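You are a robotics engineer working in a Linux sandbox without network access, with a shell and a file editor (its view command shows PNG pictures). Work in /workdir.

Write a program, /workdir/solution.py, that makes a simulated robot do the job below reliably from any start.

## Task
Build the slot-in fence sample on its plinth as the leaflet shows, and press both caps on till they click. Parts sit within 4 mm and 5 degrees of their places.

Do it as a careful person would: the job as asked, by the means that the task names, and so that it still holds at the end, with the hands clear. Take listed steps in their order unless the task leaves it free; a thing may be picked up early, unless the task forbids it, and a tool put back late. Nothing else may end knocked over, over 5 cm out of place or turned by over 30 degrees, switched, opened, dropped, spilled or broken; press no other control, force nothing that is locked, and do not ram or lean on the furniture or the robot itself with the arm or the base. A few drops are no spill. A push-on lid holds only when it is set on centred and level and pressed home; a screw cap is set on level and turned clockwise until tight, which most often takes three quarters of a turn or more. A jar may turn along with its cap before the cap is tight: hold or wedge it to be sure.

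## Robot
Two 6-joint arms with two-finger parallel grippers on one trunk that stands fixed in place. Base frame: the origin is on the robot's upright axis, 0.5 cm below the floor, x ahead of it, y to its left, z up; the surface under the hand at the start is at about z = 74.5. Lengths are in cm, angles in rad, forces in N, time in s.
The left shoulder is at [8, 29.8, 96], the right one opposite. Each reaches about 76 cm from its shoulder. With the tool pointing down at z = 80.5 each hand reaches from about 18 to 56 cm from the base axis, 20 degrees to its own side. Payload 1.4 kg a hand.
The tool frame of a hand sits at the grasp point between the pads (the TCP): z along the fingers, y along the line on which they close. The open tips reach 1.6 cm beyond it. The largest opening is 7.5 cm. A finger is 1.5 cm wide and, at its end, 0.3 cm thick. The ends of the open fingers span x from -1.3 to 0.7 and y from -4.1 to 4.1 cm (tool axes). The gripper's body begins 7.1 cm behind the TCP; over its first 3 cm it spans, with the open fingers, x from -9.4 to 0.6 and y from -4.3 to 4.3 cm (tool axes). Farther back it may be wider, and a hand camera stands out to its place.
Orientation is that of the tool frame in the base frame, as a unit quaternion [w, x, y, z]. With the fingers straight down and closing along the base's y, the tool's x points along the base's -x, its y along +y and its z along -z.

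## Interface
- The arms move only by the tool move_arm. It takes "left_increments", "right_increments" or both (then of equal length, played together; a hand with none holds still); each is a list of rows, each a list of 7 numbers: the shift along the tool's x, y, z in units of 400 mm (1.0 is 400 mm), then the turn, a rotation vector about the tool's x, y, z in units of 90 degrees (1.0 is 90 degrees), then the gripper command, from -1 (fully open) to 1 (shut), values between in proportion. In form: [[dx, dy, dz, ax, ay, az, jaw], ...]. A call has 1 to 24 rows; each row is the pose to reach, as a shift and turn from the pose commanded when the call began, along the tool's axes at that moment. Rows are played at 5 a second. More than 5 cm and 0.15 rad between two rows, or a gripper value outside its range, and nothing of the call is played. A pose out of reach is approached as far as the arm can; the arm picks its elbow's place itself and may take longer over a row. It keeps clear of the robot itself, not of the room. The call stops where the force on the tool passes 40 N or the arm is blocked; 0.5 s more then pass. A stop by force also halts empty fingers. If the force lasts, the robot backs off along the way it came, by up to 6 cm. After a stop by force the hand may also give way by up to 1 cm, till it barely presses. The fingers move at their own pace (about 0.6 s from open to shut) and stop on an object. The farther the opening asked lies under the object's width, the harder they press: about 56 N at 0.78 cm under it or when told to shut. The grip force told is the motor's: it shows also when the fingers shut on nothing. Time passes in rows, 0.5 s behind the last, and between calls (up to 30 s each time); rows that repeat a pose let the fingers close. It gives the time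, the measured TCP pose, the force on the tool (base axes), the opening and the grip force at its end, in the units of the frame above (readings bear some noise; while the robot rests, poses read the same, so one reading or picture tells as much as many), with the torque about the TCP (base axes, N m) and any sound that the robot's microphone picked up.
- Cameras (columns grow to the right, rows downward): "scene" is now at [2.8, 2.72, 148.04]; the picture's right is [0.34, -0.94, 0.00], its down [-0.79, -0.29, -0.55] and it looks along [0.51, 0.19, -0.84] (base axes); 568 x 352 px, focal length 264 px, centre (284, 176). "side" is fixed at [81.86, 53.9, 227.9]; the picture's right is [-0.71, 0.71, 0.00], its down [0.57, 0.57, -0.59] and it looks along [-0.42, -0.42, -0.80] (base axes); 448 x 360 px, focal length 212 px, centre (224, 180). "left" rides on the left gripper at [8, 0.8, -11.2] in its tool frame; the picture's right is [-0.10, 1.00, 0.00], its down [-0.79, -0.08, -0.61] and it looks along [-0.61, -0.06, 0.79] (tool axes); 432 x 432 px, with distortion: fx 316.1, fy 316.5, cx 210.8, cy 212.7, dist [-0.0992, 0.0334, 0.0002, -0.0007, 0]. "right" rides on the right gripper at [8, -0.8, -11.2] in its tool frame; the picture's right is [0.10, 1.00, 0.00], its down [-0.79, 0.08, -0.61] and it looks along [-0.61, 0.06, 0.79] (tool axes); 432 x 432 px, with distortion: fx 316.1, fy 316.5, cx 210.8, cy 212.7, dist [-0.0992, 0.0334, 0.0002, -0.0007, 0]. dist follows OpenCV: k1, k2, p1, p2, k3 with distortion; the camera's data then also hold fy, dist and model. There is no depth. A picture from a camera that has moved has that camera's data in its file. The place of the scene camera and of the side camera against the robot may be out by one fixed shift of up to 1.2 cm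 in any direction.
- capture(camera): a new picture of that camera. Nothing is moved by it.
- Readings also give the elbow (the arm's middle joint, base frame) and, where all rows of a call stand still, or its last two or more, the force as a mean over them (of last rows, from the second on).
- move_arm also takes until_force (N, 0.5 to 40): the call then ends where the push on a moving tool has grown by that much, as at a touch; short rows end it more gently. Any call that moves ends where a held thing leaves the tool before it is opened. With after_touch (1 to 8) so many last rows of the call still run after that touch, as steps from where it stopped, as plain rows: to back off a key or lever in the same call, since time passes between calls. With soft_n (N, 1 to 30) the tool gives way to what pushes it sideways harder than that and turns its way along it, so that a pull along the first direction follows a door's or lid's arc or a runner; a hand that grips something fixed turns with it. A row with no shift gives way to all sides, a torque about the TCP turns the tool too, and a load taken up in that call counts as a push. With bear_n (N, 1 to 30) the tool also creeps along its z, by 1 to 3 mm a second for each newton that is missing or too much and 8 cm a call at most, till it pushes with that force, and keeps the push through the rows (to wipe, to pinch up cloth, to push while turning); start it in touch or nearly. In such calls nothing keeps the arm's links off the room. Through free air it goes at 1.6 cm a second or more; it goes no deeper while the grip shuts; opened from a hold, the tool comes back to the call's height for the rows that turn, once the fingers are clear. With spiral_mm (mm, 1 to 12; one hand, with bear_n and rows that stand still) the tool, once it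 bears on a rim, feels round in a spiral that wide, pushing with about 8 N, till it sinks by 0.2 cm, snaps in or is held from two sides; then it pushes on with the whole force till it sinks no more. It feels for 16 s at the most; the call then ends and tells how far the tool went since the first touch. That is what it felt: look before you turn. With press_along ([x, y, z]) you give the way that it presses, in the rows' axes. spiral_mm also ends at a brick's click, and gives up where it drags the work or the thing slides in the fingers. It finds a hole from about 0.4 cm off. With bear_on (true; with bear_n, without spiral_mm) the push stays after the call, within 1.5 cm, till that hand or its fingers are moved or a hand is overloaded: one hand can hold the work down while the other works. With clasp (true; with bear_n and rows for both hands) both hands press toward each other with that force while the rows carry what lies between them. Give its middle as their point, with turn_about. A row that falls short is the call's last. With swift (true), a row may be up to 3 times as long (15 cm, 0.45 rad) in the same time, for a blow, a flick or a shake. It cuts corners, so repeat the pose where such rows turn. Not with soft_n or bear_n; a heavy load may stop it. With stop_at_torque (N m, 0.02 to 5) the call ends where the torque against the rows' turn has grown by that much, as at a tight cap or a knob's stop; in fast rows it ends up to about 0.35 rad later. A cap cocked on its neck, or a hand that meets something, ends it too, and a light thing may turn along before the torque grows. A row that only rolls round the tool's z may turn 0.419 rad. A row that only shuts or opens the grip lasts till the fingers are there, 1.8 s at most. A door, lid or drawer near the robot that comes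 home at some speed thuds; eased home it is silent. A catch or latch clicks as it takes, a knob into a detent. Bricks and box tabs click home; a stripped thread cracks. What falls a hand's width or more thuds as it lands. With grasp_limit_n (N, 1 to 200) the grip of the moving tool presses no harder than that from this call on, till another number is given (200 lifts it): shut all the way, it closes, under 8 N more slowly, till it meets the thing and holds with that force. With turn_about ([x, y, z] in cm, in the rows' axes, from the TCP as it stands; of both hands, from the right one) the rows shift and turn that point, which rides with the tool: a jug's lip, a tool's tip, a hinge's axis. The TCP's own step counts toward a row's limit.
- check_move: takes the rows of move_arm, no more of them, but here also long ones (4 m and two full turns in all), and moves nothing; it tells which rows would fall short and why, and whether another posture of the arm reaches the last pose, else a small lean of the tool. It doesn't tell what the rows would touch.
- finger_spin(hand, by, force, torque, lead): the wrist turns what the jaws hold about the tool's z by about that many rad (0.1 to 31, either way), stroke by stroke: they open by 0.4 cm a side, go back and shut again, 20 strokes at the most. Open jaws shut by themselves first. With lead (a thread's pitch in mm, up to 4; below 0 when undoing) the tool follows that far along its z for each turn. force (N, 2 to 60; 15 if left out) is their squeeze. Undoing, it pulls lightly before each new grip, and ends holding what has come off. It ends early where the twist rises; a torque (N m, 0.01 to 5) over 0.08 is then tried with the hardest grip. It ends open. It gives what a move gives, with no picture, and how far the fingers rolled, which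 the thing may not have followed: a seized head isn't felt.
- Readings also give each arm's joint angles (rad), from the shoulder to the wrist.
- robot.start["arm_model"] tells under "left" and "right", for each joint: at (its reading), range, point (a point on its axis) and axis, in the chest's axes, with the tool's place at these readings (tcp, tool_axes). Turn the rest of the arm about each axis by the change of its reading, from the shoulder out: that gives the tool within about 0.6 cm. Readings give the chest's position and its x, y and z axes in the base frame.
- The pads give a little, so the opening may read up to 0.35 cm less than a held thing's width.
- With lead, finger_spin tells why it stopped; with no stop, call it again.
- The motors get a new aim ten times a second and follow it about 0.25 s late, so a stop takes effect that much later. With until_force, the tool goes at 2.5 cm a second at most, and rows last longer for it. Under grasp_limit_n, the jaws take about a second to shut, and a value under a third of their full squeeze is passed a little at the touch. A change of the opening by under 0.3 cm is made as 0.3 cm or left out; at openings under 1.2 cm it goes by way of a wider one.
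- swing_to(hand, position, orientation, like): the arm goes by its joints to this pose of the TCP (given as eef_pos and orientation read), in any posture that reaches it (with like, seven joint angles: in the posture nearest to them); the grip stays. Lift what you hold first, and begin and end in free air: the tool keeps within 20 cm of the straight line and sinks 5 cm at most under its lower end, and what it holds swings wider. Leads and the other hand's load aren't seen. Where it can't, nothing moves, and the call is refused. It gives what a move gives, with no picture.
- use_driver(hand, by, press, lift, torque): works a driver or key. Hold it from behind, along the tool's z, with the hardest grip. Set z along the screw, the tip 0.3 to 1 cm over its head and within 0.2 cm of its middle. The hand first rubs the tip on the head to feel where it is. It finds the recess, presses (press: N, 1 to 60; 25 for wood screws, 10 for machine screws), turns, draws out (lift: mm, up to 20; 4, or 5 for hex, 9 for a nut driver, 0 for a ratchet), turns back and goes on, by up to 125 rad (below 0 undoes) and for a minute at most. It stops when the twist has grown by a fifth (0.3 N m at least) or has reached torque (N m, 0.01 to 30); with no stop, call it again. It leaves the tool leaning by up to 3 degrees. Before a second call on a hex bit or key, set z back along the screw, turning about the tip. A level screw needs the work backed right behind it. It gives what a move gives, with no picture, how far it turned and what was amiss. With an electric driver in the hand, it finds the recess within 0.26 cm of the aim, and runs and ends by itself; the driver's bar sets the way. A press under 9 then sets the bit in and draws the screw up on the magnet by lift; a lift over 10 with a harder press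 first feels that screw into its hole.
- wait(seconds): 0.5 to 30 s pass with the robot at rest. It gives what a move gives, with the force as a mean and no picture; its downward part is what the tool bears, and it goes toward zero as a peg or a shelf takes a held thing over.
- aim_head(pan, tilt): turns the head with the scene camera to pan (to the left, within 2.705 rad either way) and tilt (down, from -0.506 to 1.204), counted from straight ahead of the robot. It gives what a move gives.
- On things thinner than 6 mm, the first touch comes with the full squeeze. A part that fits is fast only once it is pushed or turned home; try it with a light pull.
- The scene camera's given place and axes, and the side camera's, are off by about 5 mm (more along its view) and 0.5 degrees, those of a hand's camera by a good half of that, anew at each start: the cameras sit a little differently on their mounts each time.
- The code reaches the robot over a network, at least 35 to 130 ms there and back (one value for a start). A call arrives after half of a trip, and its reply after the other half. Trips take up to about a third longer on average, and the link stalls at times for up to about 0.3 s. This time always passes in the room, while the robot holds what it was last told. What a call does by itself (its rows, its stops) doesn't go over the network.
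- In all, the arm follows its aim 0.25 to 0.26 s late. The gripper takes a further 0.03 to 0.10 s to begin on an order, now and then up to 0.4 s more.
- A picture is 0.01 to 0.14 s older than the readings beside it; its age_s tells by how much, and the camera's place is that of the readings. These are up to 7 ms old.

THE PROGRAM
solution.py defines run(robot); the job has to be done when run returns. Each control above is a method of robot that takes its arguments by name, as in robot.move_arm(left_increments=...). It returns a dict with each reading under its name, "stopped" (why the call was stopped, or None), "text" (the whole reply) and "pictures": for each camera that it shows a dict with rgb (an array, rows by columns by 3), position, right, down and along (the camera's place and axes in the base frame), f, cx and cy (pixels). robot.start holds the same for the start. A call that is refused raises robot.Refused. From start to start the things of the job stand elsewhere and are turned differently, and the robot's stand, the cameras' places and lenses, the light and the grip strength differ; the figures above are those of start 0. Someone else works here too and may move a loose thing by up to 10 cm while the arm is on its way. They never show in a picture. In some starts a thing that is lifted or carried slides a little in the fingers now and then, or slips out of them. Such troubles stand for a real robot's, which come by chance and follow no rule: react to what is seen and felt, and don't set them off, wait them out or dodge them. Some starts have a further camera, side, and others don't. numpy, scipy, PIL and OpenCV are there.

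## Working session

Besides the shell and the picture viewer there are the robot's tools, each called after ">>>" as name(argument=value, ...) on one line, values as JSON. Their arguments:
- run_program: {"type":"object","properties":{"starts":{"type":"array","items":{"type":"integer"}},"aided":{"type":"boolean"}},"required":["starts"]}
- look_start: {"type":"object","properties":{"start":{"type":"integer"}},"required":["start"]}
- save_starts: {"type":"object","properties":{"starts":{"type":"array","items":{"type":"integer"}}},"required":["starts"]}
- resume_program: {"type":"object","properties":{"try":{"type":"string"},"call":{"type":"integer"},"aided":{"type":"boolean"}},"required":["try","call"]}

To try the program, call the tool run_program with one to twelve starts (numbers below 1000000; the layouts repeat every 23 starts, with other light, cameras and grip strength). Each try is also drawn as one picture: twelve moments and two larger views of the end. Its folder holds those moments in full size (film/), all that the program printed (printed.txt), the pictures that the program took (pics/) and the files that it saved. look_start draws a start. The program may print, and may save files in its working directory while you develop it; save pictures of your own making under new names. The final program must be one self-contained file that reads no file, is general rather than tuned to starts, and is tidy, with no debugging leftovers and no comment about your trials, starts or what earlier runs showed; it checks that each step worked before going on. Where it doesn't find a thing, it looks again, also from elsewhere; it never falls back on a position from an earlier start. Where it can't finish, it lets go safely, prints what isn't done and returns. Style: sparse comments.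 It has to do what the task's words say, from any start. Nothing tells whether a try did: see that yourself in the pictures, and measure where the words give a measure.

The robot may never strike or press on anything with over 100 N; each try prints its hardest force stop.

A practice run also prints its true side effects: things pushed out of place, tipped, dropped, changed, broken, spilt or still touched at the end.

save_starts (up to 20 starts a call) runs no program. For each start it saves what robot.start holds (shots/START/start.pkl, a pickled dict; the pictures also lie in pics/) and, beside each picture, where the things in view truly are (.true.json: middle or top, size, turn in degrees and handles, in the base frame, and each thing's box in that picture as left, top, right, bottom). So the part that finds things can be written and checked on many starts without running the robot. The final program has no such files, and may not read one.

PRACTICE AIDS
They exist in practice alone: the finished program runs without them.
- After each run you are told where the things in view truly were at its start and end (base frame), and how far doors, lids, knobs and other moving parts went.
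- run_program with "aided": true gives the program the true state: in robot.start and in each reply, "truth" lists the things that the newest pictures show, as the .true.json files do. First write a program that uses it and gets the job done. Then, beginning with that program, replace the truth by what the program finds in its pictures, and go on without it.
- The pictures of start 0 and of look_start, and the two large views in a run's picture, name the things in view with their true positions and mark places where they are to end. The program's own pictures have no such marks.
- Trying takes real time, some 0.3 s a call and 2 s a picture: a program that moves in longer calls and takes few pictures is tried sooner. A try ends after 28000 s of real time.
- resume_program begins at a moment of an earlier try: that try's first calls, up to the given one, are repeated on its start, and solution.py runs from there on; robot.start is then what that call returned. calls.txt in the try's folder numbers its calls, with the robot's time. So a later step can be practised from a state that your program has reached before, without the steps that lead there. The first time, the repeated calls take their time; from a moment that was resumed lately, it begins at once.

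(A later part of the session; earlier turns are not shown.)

```bash
cd /workdir && cat src/c_sight.py
```

```text
# ---------------------------------------------------------------- seeing

EDGE_NOISE, EDGE_BIAS, MODEL_ERROR = .45, .3, .025
BINS = 12


def ramp(v, low, high):
    return np.clip((v - low) / (high - low), 0, 1).astype(np.float32)


def sample(image, u):
    u = np.float32(u).reshape(len(u), -1, 2)
    return cv2.remap(image, u[..., 0], u[..., 1], cv2.INTER_LINEAR, borderMode=cv2.BORDER_REPLICATE)


class View:
    """A picture, with the means to fit the parts' edges to it and so to correct the world."""

    def __init__(self, world, camera, picture, scale=1.):
        self.world, self.camera, self.picture = world, camera, picture
        self.rng, self.agreed, self.found = np.random.default_rng(0), [], []
        axes = np.c_[picture['right'], picture['down'], picture['along']]
        self.given = pose(picture['position'], Rotation.from_matrix(axes).as_matrix())
        self.f = scale * np.array([picture['f'], picture.get('fy', picture['f'])])
        self.centre, self.dist = scale * np.array([picture['cx'], picture['cy']]) - .5, picture.get('dist', (0, 0))
        self.rgb = cv2.resize(np.float32(picture['rgb']), None, fx=scale, fy=scale, interpolation=cv2.INTER_AREA)
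        self.extent = np.array(self.rgb.shape[1::-1])
        upper = self.rgb[:self.extent[1] * 2 // 3].reshape(-1, 3)
        light = upper.sum(1)
        white = np.median(upper[(light >= np.percentile(light, 55)) & (light <= np.percentile(light, 95))], 0)
        self.rgb *= 160 / np.maximum(white, 20)
        r, g, b = np.log(cv2.GaussianBlur(self.rgb, (0, 0), .7) + 12).transpose(2, 0, 1)
        level = np.exp((r + g + b) / 3) - 12
        orange = ramp((r - b) * np.sqrt(level / 120 + .1), .18, .36) * ramp(r - g, .04, .12)
        teal = ramp(g - r, .12, .3)
        dark, grey = ramp(level, 130, 75), ramp(np.maximum(abs(r - b), abs(r - g)), .35, .2)
        self.like = {'larch': orange, 'cap': orange, 'teal': teal, 'post': dark * grey, 'rail': grey * ramp(level, 35, 60),
                     'plinth': .4 * dark + .6 * ramp(level, 100, 60) * ramp(r - g, .04, .12)}
        self.blueness = b - (r + g) / 2

    def sheen(self):
        """This view with only the bluish sheen left in it that sets a lying rail's top apart from the table."""
        view, near = copy.copy(self), self.f[0] * (1. if self.camera in SIDE else .3)
        tint = cv2.GaussianBlur(128 + 700 * self.blueness, (0, 0), near / 400).clip(0, 255)
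        tint = (tint - cv2.medianBlur(np.uint8(tint), int(near / 2.5) | 1)).clip(-10, 60)
        view.rgb, view.like = np.dstack([40 + tint] * 3), {'rail': ramp(tint, 4, 22) * self.like['rail']}
        vars(view).pop('slopes', None)
        return view

    def eye(self, x=None):
        w = self.world
        if self.camera in SIDE:
            return w.frame(self.camera, x) @ w.mount[self.camera] @ twist(w.get((self.camera, 'camera'), x))
        d = w.get('scene', x)
        return shifted(self.given @ twist(d * [0, 0, 0, 1, 1, 1]), d[..., :3])

    def seen_as(self, thing, x=None):
        """Takes the part's nominal shape into the camera's frame."""
        scale = self.world.get('size', x)
        return inv(self.eye(x)) @ self.world.place(thing, x) @ pose(R=scale[..., None] * np.eye(3))

    def pixels(self, D, points):
        p = apply(D, points)
        xy = p[..., :2] / np.maximum(p[..., 2:], 1)
        r = (xy ** 2).sum(-1, keepdims=True).clip(max=1.5)
        return xy * (1 + self.dist[0] * r + self.dist[1] * r * r) * self.f + self.centre

    def screens(self, *but):
        """What may hide a part: (camera frame to its frame, its solids)."""
        w, eye = self.world, self.eye()
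        out = [(inv(self.seen_as(t)), t.shape.solids) for t in w.known() if t not in but]
        out.append((inv(BEAM[0]) @ eye, [faces(CORNERS * BEAM[1])]))
        return out + [(inv(T) @ eye, solids) for hand in SIDE for T, solids in arm_solids(w, hand, hand != self.camera)]

    def marks(self, thing, D, screens, edges=True, most=40):
        """Points along the part's visible edges: edge index, place, pixel, normal (outward), whether on the outline."""
        E, solids, Di = thing.shape.edges, thing.shape.solids, inv(D)
        lengths = norm(self.pixels(D, E[:, 0]) - self.pixels(D, E[:, 1]), axis=1)
        counts = (lengths * edges / np.where(thing.shape.ends, 3, 5)).astype(int).clip(0, most)
        e = np.repeat(np.arange(len(E)), counts)
        t = (np.arange(len(e)) - np.repeat(np.cumsum(counts) - counts, counts) + .5) / counts[e]
        points = E[e, 0] + t[:, None] * (E[e, 1] - E[e, 0])
        u, p = self.pixels(D, points), apply(D, points)
        ok = (u > 4).all(1) & (u < self.extent - 5).all(1) & (p[:, 2] > 4)
        ok[ok] = ~crossed(Di[:3, 3], points[ok], solids, .04)
        for T, others in screens:
            ok[ok] = ~crossed(T[:3, 3], apply(T, p[ok]), others, .04)
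        e, points, u, p = e[ok], points[ok], u[ok], p[ok]
        n = unit(self.pixels(D, points + .01 * unit(E[e, 1] - E[e, 0])) - u)[:, ::-1] * [-1, 1]
        beside = np.c_[n, 0 * e] * p[:, 2:] * 1.2 / self.f[0]
        plus, minus = (crossed(Di[:3, 3], apply(Di, 3 * (p + s * beside)), solids) for s in (1, -1))
        return e, points, u, np.where((plus & ~minus)[:, None], -n, n), plus != minus

    def snap(self, thing, e, u, n, outline, reach):
        """The offset along each normal to the likeliest edge in the picture, and how far that edge counts."""
        d = np.arange(-int(reach.max()) - 3, int(reach.max()) + 4)
        line, along = u[:, None] + d[:, None] * n[:, None], n[:, None, ::-1] * [-1, 1]
        colour = sum(sample(self.rgb, line + k * along) for k in (-1.5, 0, 1.5)) / 3
        g = norm(colour[:, 2:] - colour[:, :-2], axis=-1)
        before, peak, after = g[:, :-2], g[:, 1:-1], g[:, 2:]
        strength = peak / (colour[:, 2:-2].mean(-1) + 25)
        like = sample(self.like[thing.kind], line)
        inner, outer = like[:, :-4], like[:, 4:]
        fits = np.where(outline[:, None], inner * (1 - .6 * outer), np.maximum(inner, outer))
        fits = np.where(thing.shape.tinted[e, None], fits, 1)
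        score = strength / (strength + .3) * (.1 + fits) * np.exp(-(d[2:-2] / reach[:, None]) ** 2)
        score *= (peak > before) & (peak >= after) & (strength > .12) & (abs(d[2:-2]) <= reach[:, None] + .5)
        best = np.arange(len(u)), score.argmax(1)
        fine = .5 * (before - after) / np.minimum(before - 2 * peak + after, -1e-6)
        return (d[2:-2] + fine)[best], (score > 0)[best] * np.where(fits[best] > .15, 1, .5)

    def slopes(self):
        """For each direction, how plainly an edge runs across it at each pixel."""
        log = np.log(cv2.GaussianBlur(self.rgb, (0, 0), .8) + 20)
        gx, gy = cv2.Sobel(log, -1, 1, 0) / 8, cv2.Sobel(log, -1, 0, 1) / 8
        across = [norm(gx * np.cos(a) + gy * np.sin(a), axis=-1) for a in np.arange(BINS) * np.pi / BINS]
        clean = [np.float32(across[k] - 1.5 * across[k - BINS // 2]).clip(0) for k in range(BINS)]
        return np.array([cv2.GaussianBlur(m / (m + .04), (0, 0), 1.) for m in clean])

    def evidence(self, thing, e, u, n, outline, radius):
        """How well the picture bears out these marks, for every shift of them up to a radius."""
        def around(image, at):
            return cv2.getRectSubPix(image, (2 * radius + 1,) * 2, tuple(np.round(at)))

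        like, total = self.like[thing.kind], 0
        for tinted, at, normal, rim in zip(thing.shape.tinted[e], u, n, outline):
            edge = around(self.slopes[int(round(heading(normal) * BINS / np.pi)) % BINS], at)
            if tinted and rim:
                inner = around(like, at - 2 * normal)
                edge = edge * (.3 + .7 * inner) + .5 * (inner - around(like, at + 3 * normal))
            total = total + edge
        return total / max(len(u), 1)

    def coarse(self, thing, L, marks):
        """Tries poses drawn from the belief, each at every shift; gives the state (in units of L) that matches best."""
        x0 = self.world.x
        e, points, u0, n, outline = (part[::len(part) // 70 + 1] for part in marks)
        J = (self.pixels(self.seen_as(thing, x0 + 1e-3 * L.T), points) - u0) / 1e-3
        mean = J.mean(1)
        C = mean.T @ mean + np.eye(2)
        radius = int(min(3.5 * np.sqrt(C.diagonal().max()) + 2, 90))
        shifts = np.stack(np.meshgrid(*[np.arange(-radius, radius + 1)] * 2), -1)
        prior = .004 * ((shifts @ inv(C)) * shifts).sum(-1)
        best, z = -np.inf, np.zeros(len(x0))
        warp = np.sqrt(((J - mean[:, None]) ** 2).sum(0).mean())
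        for spread in (1., .5, .25):
            for trial in z + spread * self.rng.normal(size=(int(np.clip(8 * warp, 2, 40)), len(z))) * (warp > .5):
                u = self.pixels(self.seen_as(thing, x0 + L @ (trial - mean @ inv(C) @ mean.T @ trial)), points)
                score = self.evidence(thing, e, u, n, outline, radius) - prior
                if score.max() > best:
                    best, z, goal = score.max(), trial, np.round(u) + shifts.reshape(-1, 2)[score.argmax()]
        A, z = J.reshape(len(x0), -1).T / np.sqrt(len(e) / 4), np.zeros(len(x0))
        for _ in range(4):
            miss = (goal - self.pixels(self.seen_as(thing, x0 + L @ z), points)).ravel() / np.sqrt(len(e) / 4)
            z = z + np.linalg.solve(np.eye(len(z)) + A.T @ A, A.T @ miss - z)
        return z

    def fit(self, thing, need=.5, least=14, aligned=False):
        """Fits one part. True: found, and the world is corrected. False: not where it was thought. None: not in view."""
        screens, ways = self.screens(thing), [(self, thing)]
        if (thing.kind, thing.on) == ('rail', 'table'):
            ways.insert(0, (self.sheen, copy.copy(thing)))
            ways[0][1].shape = RAIL_TOP
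        for view, model in ways:
            self.agreed.clear()
            ends = model.shape.ends & ((thing.kind, thing.on) != ('post', 'table'))
            ends &= len(view.marks(model, view.seen_as(model), screens, ~ends)[0]) >= least
            found = view.match(model, ~ends, screens, need, least, aligned)
            if found:
                view.match(model, ends, screens, .7, 6, aligned)
                self.found.append(thing)
                break
        return found

    def fit_moved(self, thing, doubt, **demands):
        """Fits a part that may have been moved by this much. If it is not found, the belief stays as it was."""
        before = self.world.P.copy()
        self.world.loosen(thing, doubt)
        found = self.fit(thing, **demands)
        if not found:
            self.world.P = before
        return found

    def fit_best(self, thing, put, merit, guesses, **demands):
        """Fits a part from each of the guesses that `put` sets up, and keeps the best fit, if there is any."""
        w, best = self.world, -np.inf
        start = chosen = w.x, w.P, dict(vars(thing))
        for guess in guesses:
            w.x, w.P = start[0].copy(), start[1].copy()
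            put(guess)
            if self.fit(thing, **demands) and merit(guess) > best:
                best, chosen = merit(guess), (w.x, w.P, dict(vars(thing), found_by=self.camera))
            self.tried = getattr(self, 'tried', []) + [(guess, w.P is not start[1] and bool(self.agreed) and merit(guess))]  # DEV
        w.x, w.P = chosen[:2]
        vars(thing).update(chosen[2])
        return bool(best > -np.inf)

    def likeness(self, thing):
        return np.mean(self.agreed) + .05 * thing.at[2, 2] + (.08 * self.grooves(thing) if thing.kind == 'post' else 0)

    def identify(self, thing, T, spread=2.):
        """Fits a part where a search has found it, in all the ways of lying there that look alike."""
        w, eye, belief = self.world, self.eye()[:3, 3], (self.world.x, self.world.P)

        def put(R):
            along = (w.table + rest_height(thing.kind, R) * w.size - eye[2]) / (T[2, 3] - eye[2])
            w.put_on_table(thing, pose(eye + along * (T[:3, 3] - eye), R), spread, {'cap': .3, 'post': .12}.get(thing.kind, .05))

        found = self.fit_best(thing, put, lambda _: self.likeness(thing), lookalikes(thing.kind, T[:3, :3]),
                              need=.8 if thing is w.plinth else .5, least=10, aligned=thing.kind in STACK)
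        if found and thing.kind == 'post' and spread > 1:
            T, (w.x, w.P), thing.on = w.place(thing), belief, None
            return self.identify(thing, T, .7)
        return found

    def identify_fallen(self, thing, T):
        """As identify, for a part that need not lie flat."""
        w, middle = self.world, pose(thing.shape.block[0] * self.world.size)

        def put(angles):
            R = turn(1, angles[0]) @ turn(0 if thing.kind in STACK else 2, angles[1])
            w.put(thing, 'table', inv(w.frame('table')) @ T @ middle @ pose(R=R) @ inv(middle), [.4] * 3 + [.06] * 3)

        guesses = grid((0, np.pi)[:1 + (thing.kind not in STACK)], (0, QUARTER)[:1 + (thing.kind not in ('rail', 'cap'))])
        return self.fit_best(thing, put, lambda _: self.likeness(thing), guesses, need=.6)

    def refind(self, thing):
        """Fits a held part, which may have swung about the fingertips or, if it is a post, have slid far."""
        w, tips, at = self.world, pose(.7 * TIP * UP), self.world.local(thing)

        def slide(way):
            w.x[thing.slot][:3] -= way * at[:3, 2]
            w.loosen(thing, np.array([.3, 0, .3, 0, .05, 0]) * bool(way), .5 * bool(way))

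        def swing(angle):
            w.put(thing, thing.on, tips @ pose(R=turn(1, deg(angle))) @ inv(tips) @ at, [.6, .08, .6, .015, .1, .015])

        def merit(change):
            return sum(self.agreed) - len(self.agreed) / 2 - 9 * bool(change)

        found = self.fit_best(thing, slide, merit, np.arange(-3, 10, 1.5)) if thing.kind == 'post' else self.fit(thing)
        return self.fit_best(thing, swing, merit, range(-60, 61, 12), need=.75, least=40) if found is False else found

    def grooves(self, post):
        """Above 0 if the post's grooved sides show a stripe and its flat sides none, below 0 if it is the other way."""
        total, level = 0., np.log(self.rgb.mean(-1) + 12)
        for k in range(4):
            D = self.seen_as(post) @ pose(R=turn(2, k * QUARTER))
            for x, z, normal in [(1.45, POST_LENGTH / 2, UP)] * 2 + [(POST_HALF, z, X) for z in (-3, 3, 9)]:
                u = self.pixels(D, grid([x], (-1.45, 0, 1.45), [z]))
                a, b, c = sample(level, u)[:, 0]
                facing = unit(inv(D)[:3, 3] - [x, 0, z]) @ normal > .25 and (u > 0).all() and (u < self.extent).all()
                total += (-1) ** k * facing * (abs(a - c) < .25) * (min(abs(b - a), abs(b - c), .4) - .12)
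        self.groove = total  # DEV
        return total

    def match(self, thing, edges, screens, need, least, aligned):
        w = self.world
        marks = e, points, u, n, _ = self.marks(thing, self.seen_as(thing), screens, edges)
        if len(e) < least:
            return None
        L = np.linalg.cholesky(w.P + 1e-14 * np.eye(len(w.x)))
        moves = ((self.pixels(self.seen_as(thing, w.x + 1e-3 * L.T), points) - u) * n).sum(-1) / 1e-3
        sigma = (1. if self.camera in SIDE else .5) if aligned else norm(moves, axis=0).max()
        z = self.coarse(thing, L, marks) if sigma > 2.5 else np.zeros(len(w.x))
        for reach in np.minimum((7, 4, 2.5, 2), 2 + 3 * sigma):
            D = self.seen_as(thing, w.x + L @ z)
            e, points, u, n, outline = self.marks(thing, D, screens, edges)
            if len(e) < least:
                return False
            offset, found = self.snap(thing, e, u, n, outline, np.full(len(e), reach))
            J = ((self.pixels(self.seen_as(thing, w.x + L @ z + 1e-3 * L.T), points) - u) * n).sum(-1).T / 1e-3
            goal, member = offset + J @ z, e == np.unique(e)[:, None]
            bias = EDGE_BIAS ** 2 + (MODEL_ERROR * self.f[0] / np.median(apply(D, points)[:, 2])) ** 2
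            for _ in range(4):
                weight = found / (1 + ((goal - J @ z) / (.3 * reach)) ** 2) ** (1 if reach > 3 else 2) / EDGE_NOISE ** 2
                both = np.c_[J, goal]
                sums = (member * weight) @ both
                H = (both.T * weight) @ both - (sums.T / (member @ weight + 1 / bias)) @ sums
                information = np.eye(len(z)) + H[:-1, :-1]
                z = np.linalg.solve(information, H[:-1, -1])
        agree = found * (abs(goal - J @ z) < .6 + 2 * np.sqrt(bias))
        self.agreed += list(agree)
        telling = outline if outline.sum() >= least / 2 else np.ones(len(e), bool)
        self.last = dict(u=u, n=n, offset=goal - J @ z, agree=agree, found=found, e=e, z=z @ z, sigma=sigma, support=agree[telling].mean())  # DEV
        if agree[telling].mean() < max(need, .45 + z @ z / 60):
            return False
        w.x, w.P = w.x + L @ z, L @ np.linalg.solve(information, L.T)
        return True


def arm_solids(world, hand, whole=True):
    F = frames(hand, world.posture(hand))
    solids = HAND_SOLIDS + [faces(finger_corners(world.opening[hand], side)) for side in (1, -1)]
    if not whole:
        return [(F[6], solids)]
    return [(F[6], solids + [CAMERA_SOLID])] + [(F[k], [planes]) for k, planes in LINK_SOLIDS]


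# ---------------------------------------------------------------- searching

# The leaflet's print, on a sheet 40 wide: each patch's middle, half size and darkness.
PRINT = np.array([(9.7, 4.7, 8.7, 3, 1), (-9.5, 5.3, 3.2, 3, 1), (-14.5, 21.2, 4.2, 1.4, 1), (-9, 27.8, 10, 1, .4)]
                 + [(x, z, 2.8, 2.8, .5) for x, z in grid((-14.5, -4.9, 4.9, 14.5), (21.5, 13))[1:]])


class Search:
    """Looks for things whose place is not known, in what the known ones leave free of a picture."""

    def __init__(self, view, backdrop=None, before=()):
        """`backdrop` is an earlier search of the same scene; what is sought may lie in front of the things `before`."""
        self.view = view = View(view.world, view.camera, view.picture, .5 if view.camera in SIDE else 1.)
        self.world, self.eye = view.world, view.eye()
        xy = (np.stack(np.meshgrid(*[np.arange(0, n, 2) for n in view.extent]), -1) + .5 - view.centre) / view.f
        xy *= 1 - view.dist[0] * (xy ** 2).sum(-1, keepdims=True)
        self.rays, self.shape = 300 * np.c_[xy.reshape(-1, 2), np.ones(xy.size // 2)], xy.shape[:2]
        self.taken = np.pad(np.zeros(view.extent[::-1] - 2, bool), 1, constant_values=True)
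        for screen in view.screens(*before):
            self.cover(*screen)
        self.tones = np.log(cv2.GaussianBlur(view.rgb, (0, 0), 1.) + 25)
        if backdrop:
            changed = backdrop.taken | (norm(self.tones - backdrop.tones, axis=-1) > .2)
            changed = cv2.morphologyEx(np.uint8(changed), cv2.MORPH_CLOSE, np.ones((5, 5)))
            view.like = {kind: like if kind == 'plinth' else like * changed for kind, like in view.like.items()}

    def cover(self, T, solids):
        hidden = crossed(T[:3, 3], apply(T, self.rays), solids, -.2).reshape(self.shape)
        self.taken |= cv2.resize(np.uint8(hidden), tuple(self.view.extent)) > 0

    def index(self, u):
        u = np.rint(u).astype(int).clip(0, self.view.extent - 1)
        return u[..., 1], u[..., 0]

    def shows(self, kind, points):
        """Which points are in plain sight and have the colour of this kind of part."""
        view, (T, half) = self.view.sheen if kind == 'rail' else self.view, self.world.fixtures[-1]
        at = self.index(view.pixels(inv(self.eye), points))
        shown = (view.like[kind][at] > .4) & ~self.taken[at]
        shown[shown] = ~crossed((inv(T) @ self.eye)[:3, 3], apply(inv(T), points[shown]), [faces(CORNERS * half)], 1.)
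        return shown

    def outlines(self, kind, T):
        """How well the picture bears out the part's rough outline at each of these poses."""
        view, shape = (self.view.sheen, RAIL_TOP) if kind == 'rail' else (self.view, SHAPES[kind])
        like, (middle, half) = view.like[kind], shape.block * self.world.size
        D = inv(self.eye) @ T @ pose(middle)
        rim = (BOX_EDGES.mean(1) * inv(D)[:, None, :3, 3] > half).sum(-1) == 1
        k = np.nonzero(rim)[0]
        a, b = (view.pixels(D, BOX_EDGES[:, end] * half)[rim] for end in (0, 1))
        n = unit(b - a)[:, ::-1] * [-1, 1]
        n *= np.sign(((a - view.pixels(D, np.zeros(3))[k]) * n).sum(1, keepdims=True))
        u = a[:, None] + np.array([.1, .3, .5, .7, .9, -.12, 1.12])[:, None] * (b - a)[:, None]
        at, within, beyond = (self.index(u + d * n[:, None]) for d in (0, -1.8, 2.2))
        edge = view.slopes[(np.rint(heading(n) * BINS / np.pi).astype(int)[:, None] % BINS, *at)]
        contrast = (like[within] - like[beyond]).clip(-.3, 1)
        score = np.where(self.taken[beyond], .4 * edge * like[within], edge * (.15 + .5 * contrast) + .45 * contrast)
        score = np.where(self.taken[within], .15, score)
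        score, weight = score[:, :5].mean(1) - .4 * score[:, 5:].mean(1).clip(0), np.sqrt(norm(b - a, axis=1))
        core = self.index(view.pixels(D, np.linspace(-.8, .8, 7)[:, None] * half.clip(max=8) * (half == half.max())))
        filled = (like[core] * ~self.taken[core]).mean(1)
        return np.bincount(k, weight * score, len(T)) / (np.bincount(k, weight, len(T)) + 1e-9) * np.sqrt(filled)

    def candidates(self, kind, centre, reach):
        """The likeliest poses of a kind of part on the table round a place, best first, but the outlying ones last."""
        view, w, half, poses = self.view, self.world, SHAPES[kind].half, []
        xs, ys = np.arange(-reach, reach, .8) + centre[:2, None]
        for R in STANCES[kind]:
            places = grid(xs[abs(xs - 50) < 40], ys, [w.table + rest_height(kind, R) * w.size])
            yaws = np.arange(-np.pi, 0, 1.1 / (abs(R[:2]) @ half).max())
            poses.append(pose(places[self.shows(kind, places), None], turn(2, yaws) @ R).reshape(-1, 4, 4))

        def rank(T):
            scores = np.concatenate([self.outlines(kind, some) for some in np.array_split(T, len(T) // 5000 + 1)])
            return scores * (.3 + .7 * ramp(norm(T[:, :2, 3] - centre[:2], axis=1), 50, 41)) * (.92 + .08 * T[:, 2, 2])

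        poses = np.concatenate(poses)
        for _ in range(9):
            scores = rank(poses)
            if scores.max(initial=0) < .1:
                return
            best, poses = poses[np.argsort(-scores)[:60]], poses[scores > .1]
            for spread in (.6, .35, .2):
                d = spread * view.rng.normal(size=(30, len(best), 3)) * (np.arange(30) > 0)[:, None, None]
                swing = d[..., 2] / (abs(best[:, :2, :3]) @ half).max(1)
                tried = pose(best[:, :3, 3] + d * [1, 1, 0], turn(2, swing) @ best[:, :3, :3])
                scores = rank(tried.reshape(-1, 4, 4)).reshape(30, -1)
                best = tried[scores.argmax(0), np.arange(len(best))]
            T = best[scores.max(0).argmax()]
            self.score = self.outlines(kind, T[None])[0]  # DEV
            if self.outlines(kind, T[None]) > .25:
                yield T
            poses = poses[box_distance(poses[:, :3, 3], T, half / 3) > 1]

    def fallen(self, kind, others=(), rival=None):
        """The pose, however tilted, that this picture and the others bear out best, if it clearly beats a rival pose."""
        w, rng, searches, half = self.world, self.view.rng, (self, *others), SHAPES[kind].half * self.world.size
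        places = np.r_[w.place(w.plinth)[:2, 3], w.table] + rng.uniform([-45, -55, .5], [30, 55, 1 + half.max()], (600000, 3))
        for search in searches:
            places = places[search.shows(kind, places)]
        if not len(places):
            return None
        T = pose(rng.choice(places, 200000), Rotation.random(200000, rng).as_matrix())
        spine = apply(T, np.linspace(-.7, .7, 4)[:, None] * half * (half == half.max()))
        T = T[np.argsort(-sum(search.shows(kind, spine).sum(1) for search in searches))[:15000]]
        for spread in (1, .7, .5, .35, .25, .15, .1, 0):
            lowest = T[:, 2, 3] - w.table + (T[:, 2, :3] @ SHAPES[kind].edges.reshape(-1, 3).T).min(1) * w.size
            scores = np.mean([search.outlines(kind, T) for search in searches], 0) * np.interp(lowest, (-1.5, -.4, .4, 6), (0, 1, 1, .6))
            scores *= (kind != 'rail') | (T[:, 2, 2] > .6)
            best, steps = T[np.argsort(-scores)[:100]], spread / np.r_[1, 1, 1, 1.5 * np.sqrt(half @ half - half ** 2)]
            T = np.r_[best, best.repeat(40, 0) @ twist(steps * rng.normal(size=(4000, 6)))]
        to_beat = 0 if rival is None else np.mean([search.outlines(kind, rival[None]) for search in searches]) + .1
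        self.score = scores.max(); print('  fallen', kind, len(searches), '%.2f %.2f' % (scores.max(), to_beat), best[0][:3, 3], best[0][2, :3])  # DEV
        return best[0] if scores.max() > max(to_beat, .25) else None

    def leaflet(self):
        """The box that the leaflet and its prop take up, found behind the plinth by the pattern of its print."""
        view, w, xz = self.view, self.world, grid(np.arange(-19.5, 20, 1.5), np.arange(.8, 30, 1.5))
        ink = ramp(PRINT[:, 2:4] - abs(xz[:, None] - PRINT[:, :2]), -.8, .8).prod(-1) @ PRINT[:, 4]
        level = np.log(view.rgb.mean(-1) + 60)
        dark = cv2.GaussianBlur(cv2.morphologyEx(level, cv2.MORPH_CLOSE, np.ones((25, 25))) - level, (0, 0), 2)

        def foot(p):
            return w.place(w.plinth) @ pose(p[..., :3] * [1, 1, 0], turn(2, p[..., 2]) @ turn(0, -.61))

        best = np.array([[0, 14, 0, 1.04]] * 40)
        for spread in (1, .5, .3, .2, .1, .05):
            p = (best + spread * view.rng.normal(size=(100, 40, 4)) * [6, 5, .25, .05]).reshape(-1, 4)
            seen = dark[self.index(view.pixels(inv(self.eye) @ foot(p), p[:, 3, None, None] * np.insert(xz, 1, 0, 1)))]
            best = p[np.argsort(-unit(seen - seen.mean(1, keepdims=True)) @ ink)[:40]]
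        return foot(best[0]) @ pose([0, 5, 15 * best[0, 3]]), np.array([20.4, 5.2, 15.5]) * best[0, 3]
```

```bash
cd /workdir && cat src/g_job.py
```

```text
# ---------------------------------------------------------------- the job

POST_MIDDLE = SOCKET_FLOOR + POST_LENGTH / 2
HEIGHTS = np.array([BAR_THICK if kind == 'rail' else SLAT_HEIGHT for kind in STACK])
LEVELS = SOCKET_FLOOR + FOOT + np.cumsum(HEIGHTS) - HEIGHTS / 2
PLACES = ([('post', np.array([x, 0, POST_MIDDLE])) for x in span(SOCKET_X)] + list(zip(STACK, LEVELS[:, None] * UP))
          + [('cap', np.array([x, 0, POST_TOP - CAP_DEPTH + CAP_HEIGHT / 2])) for x in span(SOCKET_X)])
# Ways in. Each row: tilt along and across the plinth (degrees), the low corner's shift toward its two walls, its depth.
POST_ENTRY = [(9, 9, -.5, -.5, -.8), (9, 9, -.5, -.5, .7), (9, 9, .6, .6, .9), (4, 4, .6, .6, 1.1), (0, 0, .5, .5, 1.3),
              (0, 0, 0, 0, 2.6)]
BAR_ENTRY = [(5, 22, -.4, -.7, -.8), (5, 22, -.4, -.7, .8), (5, 22, .25, -.7, .8), (0, 22, .25, -.7, .8),
             (0, 22, 0, .45, .8), (0, 14, 0, .55, .8), (0, 0, 0, .55, 1.), (0, 0, 0, -.35, 1.4), (0, 0, 0, 0, 1.5)]
CAP_ENTRY = [(10, 10, -.5, -.5, -.7), (10, 10, -.5, -.5, .6), (10, 10, 1.1, 1.1, .7), (4, 4, 1.1, 1.1, .7), (0, 0, .9, .9, .7),
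             (0, 0, 0, 0, .7)]
GENTLY = .8
TRIES = 10
SEATED_DOUBT = np.array([.1, .1, .15, .01, .01, .01])
POST_PLAY = np.array([.03, .03, .001, .003, .003, .008])


class Fitting:
    """A way into a close fit: tilted, so that one corner dips in first, leans on its walls and guides the rest."""

    def __init__(self, world, kind, mouth, spin, low):
        self.world, self.kind, self.mouth, self.spin, self.low = world, kind, mouth, pose(R=turn(2, spin)), np.r_[low, 0.]
        self.entry = {'post': POST_ENTRY, 'cap': CAP_ENTRY}.get(kind, BAR_ENTRY)

    def at(self, pitch=0., roll=0., along=0., across=0., depth=0.):
        half = (SHAPES[self.kind].half + BEVEL * (self.kind != 'cap')) * self.world.size
        corner, shift = self.low * half, self.low * [along, across, 0] * (-1 if self.kind == 'cap' else 1)
        lean = turn(1, deg(pitch) * self.low[0]) @ turn(0, -deg(roll) * self.low[1])
        return self.mouth() @ pose(corner + shift - depth * UP, lean) @ pose(half * UP - corner) @ self.spin

    def above(self, height=0.):
        return shifted(self.at(*self.entry[0]), height * UP)

    def depth(self, thing):
        """How deep the highest corner of the part's underside is in; none at all if the part is beside its place."""
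        corners = grid(span(1), span(1), [-1]) * thing.shape.half * self.world.size
        miss = apply(inv(self.at()) @ self.world.place(thing), corners) - corners
        return -miss[:, 2].max() if abs(miss[:, :2]).max() < 1.6 else 0.


class Builder(Keeper):
    def __init__(self, robot):
        super().__init__(robot)
        self.done, self.part = 0, None

    def slot(self, level):
        """The pose midway between the posts at a height."""
        w = self.world
        a, b = (apply(w.place(post), w.size * (level - POST_MIDDLE) * UP) for post in self.posts())
        return pose((a + b) / 2, turn(2, heading(b - a)))

    def bring(self, thing, fittings, depths):
        """Fetches a part and holds it over its place. Gives the fitting chosen, and the arm's postures along it."""
        w = self.world
        courses = [[f.above(1.7)] + [f.at(*f.entry[k]) for k in (1, 2, 4)] + [f.at(depth=d) for d in depths] for f in fittings]
        if thing.on not in SIDE:
            thing.failures_when_taken = thing.failures
            self.fetch(thing, courses)
        hand, k = thing.on, self.best_course(thing, courses)
        ahead = solve(hand, self.tool_for(thing, np.array(courses[k])))[0]
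        Q, room = w.reach(hand, self.tool_for(thing, fittings[k].above(np.linspace([4.7], 1.7, 7))))
        high = Q[(room >= 0).argmax()]
        self.make_way(OTHER[hand], [high, *ahead])
        self.go(hand, high, 2.)
        self.body.line(hand, self.tool_for(thing, fittings[k].above(.5)))
        print('low', fittings[k].low, 'grip', thing.on, inv(w.local(thing))[:3, 2:].T.ravel())  # DEV
        return fittings[k], ahead

    def watch(self, thing, mouth, views, ahead):
        """Looks from one side after another till it is well known where the part is over its place."""
        w, eye, seen = self.world, OTHER[thing.on], False
        w.loosen(thing, HELD_DOUBT, .4)
        for post in self.posts():
            w.loosen(post, POST_PLAY)
        before = inv(mouth()) @ w.place(thing)  # DEV
        for points, side, distance in views(SIDE[eye]):
            try:
                self.face(eye, apply(mouth(), points * w.size), mouth()[:3, :3] @ side, distance,
                          spread=.25, own=[thing, w.plinth, *self.posts()], others=ahead)
            except NoViewpoint:
                continue
            view = self.glance(eye)
            seen |= bool(view.found and self.spot(view, thing))
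            doubt = w.spread(lambda x: (inv(w.place(w.plinth, x)) @ w.place(thing, x))[..., :3, 3]).max()
            print('  obs', seen, '%.2f' % doubt, off(self, thing, mouth() @ before)); before = inv(mouth()) @ w.place(thing)  # DEV
            if seen and doubt < .08:
                return
        if not seen or doubt > .3:
            raise Trouble(f'the {thing.kind} is not made out over its place')

    def enter(self, thing, fitting):
        path = [self.tool_for(thing, fitting.at(*row)) for row in fitting.entry for _ in range(2)]
        self.body.line(thing.on, path[0], step=.6)
        print('  start', off(self, thing, fitting.above()))  # DEV
        self.body.line(thing.on, *path[2:], step=.6, push=GENTLY)

    def insert(self, thing, mouth, spins, depths, views, need):
        """Gets a part into the mouth of its place, deeper than `need`, while the other hand's camera watches."""
        w = self.world
        fittings = [Fitting(w, thing.kind, mouth, spin, low) for spin in spins for low in grid((1, -1), (1, -1))]
        fitting, ahead = self.bring(thing, fittings, depths)
        self.watch(thing, mouth, views, ahead)
        self.enter(thing, fitting)
        print('  entered %.2f' % fitting.depth(thing), off(self, thing, fitting.at()))  # DEV
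        w.loosen(thing, HELD_DOUBT / 2)
        for post in self.posts():
            w.loosen(post, 2 * POST_PLAY)
        astray = self.glance(OTHER[thing.on]).fit(thing) is False and thing.kind not in STACK
        print('DEPTH', thing.kind, '%.2f' % fitting.depth(thing), off(self, thing, fitting.at()), near(self, thing))  # DEV
        if astray or fitting.depth(thing) < need:
            raise Trouble(f'the {thing.kind} did not go in')
        return fitting

    def set_post(self, post, where):
        w = self.world

        def mouth():
            return w.place(w.plinth) @ pose(w.size * np.array([where[0], 0, SOCKET_TOP]))

        def views(eye):
            return [(grid((-2, 2), (-2, 2), (-2, 2, 6)), side, 21) for side in ([-.7 * eye, -.7, .6], [0, -1, .8], [-eye, 0, .8])]

        fitting, hand = self.insert(post, mouth, (0, np.pi), [w.size * (SOCKET_TOP - SOCKET_FLOOR)], views, 1.3), post.on
        w.put(post, 'plinth', fitting.spin, [.05, .05, .03, .003, .003, .012], where)
        self.let_go(hand)

    def slide_in(self, bar, where):
        w, body = self.world, self.body

        def views(eye):
            points = grid(-eye * np.array([12, 8, -9]), (-2, 2), (-3, 3))
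            return [(points, [-eye, 0, .7], 29), (points, [-.7 * eye, -1, .5], 27), (points[:8], [0, -1, 0], 20)]

        def tool(above):
            return self.tool_for(bar, self.slot(where[2] + above / w.size) @ fitting.spin)

        depth = w.size * (POST_TOP + bar.shape.half[2] + BEVEL - where[2])
        fitting, hand = self.insert(bar, lambda: self.slot(POST_TOP), (0, np.pi), np.linspace(0, depth - 2.2, 3), views, .6), bar.on
        height = depth - fitting.depth(bar)
        for _ in range(8):
            goal = max(height - 4.5, 1.2)
            body.line(hand, tool(goal), step=1.1, push=GENTLY / 2)
            height = depth - fitting.depth(bar)
            print('down %.2f %.2f' % (height, goal), off(self, bar, fitting.at(depth=depth - goal)))  # DEV
            if height < 2. and goal < 1.3:
                break
            if height > goal + 1.:  # More push would only wedge it.
                body.settle(hand, tool(height), push=0.)
        if height > 3.:
            raise Trouble(f'the {bar.kind} stuck in the grooves')
        w.put(bar, 'plinth', fitting.spin, [.1, .07, .03, .02, .003, .004], where)
        self.let_go(hand, .7)

    def press(self, hand, T):
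        """Presses down ever harder till a click is heard."""
        body, q, force = self.body, solve(hand, T)[0], 0
        with contextlib.suppress(Trouble):
            while force < 45 and not body.clicks:
                body.follow(hand, [q] * 3, push=force + np.array([2, 4, 6]))
                force += 6
                print('  press', force, body.reply[hand + '_wrist_force'], body.clicks, off(self, self.part, T @ self.world.local(self.part)))  # DEV
            body.follow(hand, [q] * 6, push=np.linspace(force, 0, 7)[1:])
        if not body.clicks:
            raise Trouble('the cap has not clicked')

    def press_cap(self, cap, where):
        w, post = self.world, self.posts()[int(where[0] > 0)]

        def mouth():
            return w.place(post) @ pose(w.size * POST_LENGTH / 2 * UP) @ inv(post.at)

        def views(eye):
            points = grid((-2.5, 2.5), (-2.5, 2.5), (-4, 0, 2))
            return [(points, side, 17) for side in ([-eye, -.2, .3], [0, -1, .3])]

        fitting, hand = self.insert(cap, mouth, QUARTER * np.arange(4), [w.size * CAP_DEPTH], views, .2), cap.on
        self.press(hand, self.tool_for(cap, fitting.at(depth=w.size * CAP_DEPTH)))
        w.put(cap, 'plinth', fitting.spin, [.15, .15, .1, .01, .01, .02], where)
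        self.let_go(hand)

    def seated(self, thing):
        """Looks at a part from the front. True: it is in its place. False: it is near it. None: it is not there."""
        w, hand = self.world, nearer_hand(self.world.place(thing)[:3, 3])
        self.park(OTHER[hand])
        for post in self.posts():
            w.loosen(post, 2 * POST_PLAY)
        view = self.close_up(hand, thing, w.place(w.plinth)[:3, :3] @ [0, -1, .7])
        for doubt, need in ((SEATED_DOUBT, .6), (8 * SEATED_DOUBT, .8)):
            if view.fit_moved(thing, doubt, need=need):
                if thing.kind == 'post' and view.grooves(thing) < -.4:
                    w.x[thing.slot][5] += QUARTER
                far, turned = gap(w.local(thing), shifted(thing.at, w.size * thing.scaled))
                print('SEATED', thing.kind, need, off(self, thing, w.place(w.plinth) @ shifted(thing.at, w.size * thing.scaled)), true_off(self, thing), getattr(view, 'groove', ''))  # DEV
                return bool(far < .4 and turned < deg(5))
        return None

    def lose(self, thing):
        """A part that slips out right over its place may have fallen into it."""
        w, where = self.world, PLACES[self.done][1]
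        T = inv(w.place(w.plinth)) @ w.place(thing)
        thing.on = None
        if norm(T[:2, 3] - w.size * where[:2]) < 2:
            w.put(thing, 'plinth', pose(R=turn(2, QUARTER * round(heading(T[:3, 0]) / QUARTER))), SEATED_DOUBT, where)

    def choose(self, kind, where):
        """The part to put in next: the one in hand, unless that grip keeps failing, or else the handiest on the table."""
        w = self.world
        for thing in [t for t in w.things if t.on in SIDE]:
            if thing.failures < thing.failures_when_taken + 2:
                return thing
            self.put_down(thing)
        if self.missing():
            self.sweep()
        if not self.loose(kind):
            raise Trouble(f'no {kind} is found')
        goal = np.zeros(3) if kind in STACK else apply(w.place(w.plinth), where)
        return min(self.loose(kind), key=lambda t: norm((w.place(t)[:3, 3] - goal)[:2]) + 100 * (t.failures // 3) * (kind in STACK))

    def fill(self, kind, where):
        """Puts a part in its place. One that was left there and sits badly is taken out and put in anew."""
        self.survey()
        if not self.world.plinth.on:
            raise Trouble('the plinth is not found')
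        if self.part and self.part.on == 'plinth':
            seated = self.seated(self.part)
            if seated and (kind != 'cap' or self.body.clicks):
                return
            if kind == 'cap' and self.body.clicks:
                raise Trouble('the cap has clicked but is not seen in its place')
            if seated is None:
                self.part.on = None
                self.survey()
        if not (self.part and self.part.on == 'plinth'):
            self.part = self.choose(kind, where)
        if self.part.on == 'table':
            self.inspect(self.part)
        {'post': self.set_post, 'cap': self.press_cap}.get(kind, self.slide_in)(self.part, where)
        if not self.seated(self.part):
            raise Trouble(f'the {kind} is not in its place')

    def get_ready(self):
        if 'SAVED' in globals(): return  # DEV
        w = self.world
        self.park(*SIDE)
        w.forget()
        self.backdrop = None
        self.survey()
        if not w.plinth.on:
            self.robot.aim_head(pan=self.rng.uniform(-.2, .7), tilt=self.rng.uniform(.8, 1.1))
            raise Trouble('the plinth is not found')
        for hand in SIDE:
            self.calibrate(hand)
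        if not self.picture('scene').fit(w.plinth, need=.8):
            raise Trouble('the plinth has been moved')

    def insist(self, step, *arguments):
        """Does a step, and after each mishap sorts things out and tries again."""
        for _ in range(TRIES):
            try:
                return step(*arguments)
            except Trouble as trouble:
                last = trouble
                say('T%d:' % self.done, str(trouble).replace('the ', '')[:70]); print('TROUBLE', trouble)  # DEV
            if self.part:
                self.part.failures += 1
            with contextlib.suppress(Trouble):
                self.recover()
        raise last

    def build(self):
        self.insist(self.get_ready)
        checkpoint(self, 'p%d' % self.done)  # DEV
        for kind, where in PLACES[self.done:]:
            self.part, self.body.clicks = None, 0
            self.insist(self.fill, kind, where)
            self.done += 1
            checkpoint(self, 'p%d' % self.done)  # DEV

    def clear_away(self):
        for hand in SIDE:
            if self.world.held(hand):
                self.put_down(self.world.held(hand))
        self.park(*SIDE)


def run(robot):
    builder = Builder(robot)
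    try:
        builder.build()
    except Trouble as trouble:
        print(f'Stopped, because {trouble}. Not put in:', ', '.join(kind for kind, _ in PLACES[builder.done:]))
    try:
        builder.insist(builder.clear_away)
    except Trouble as trouble:
        print(f'The hands are not clear, because {trouble}.')
```

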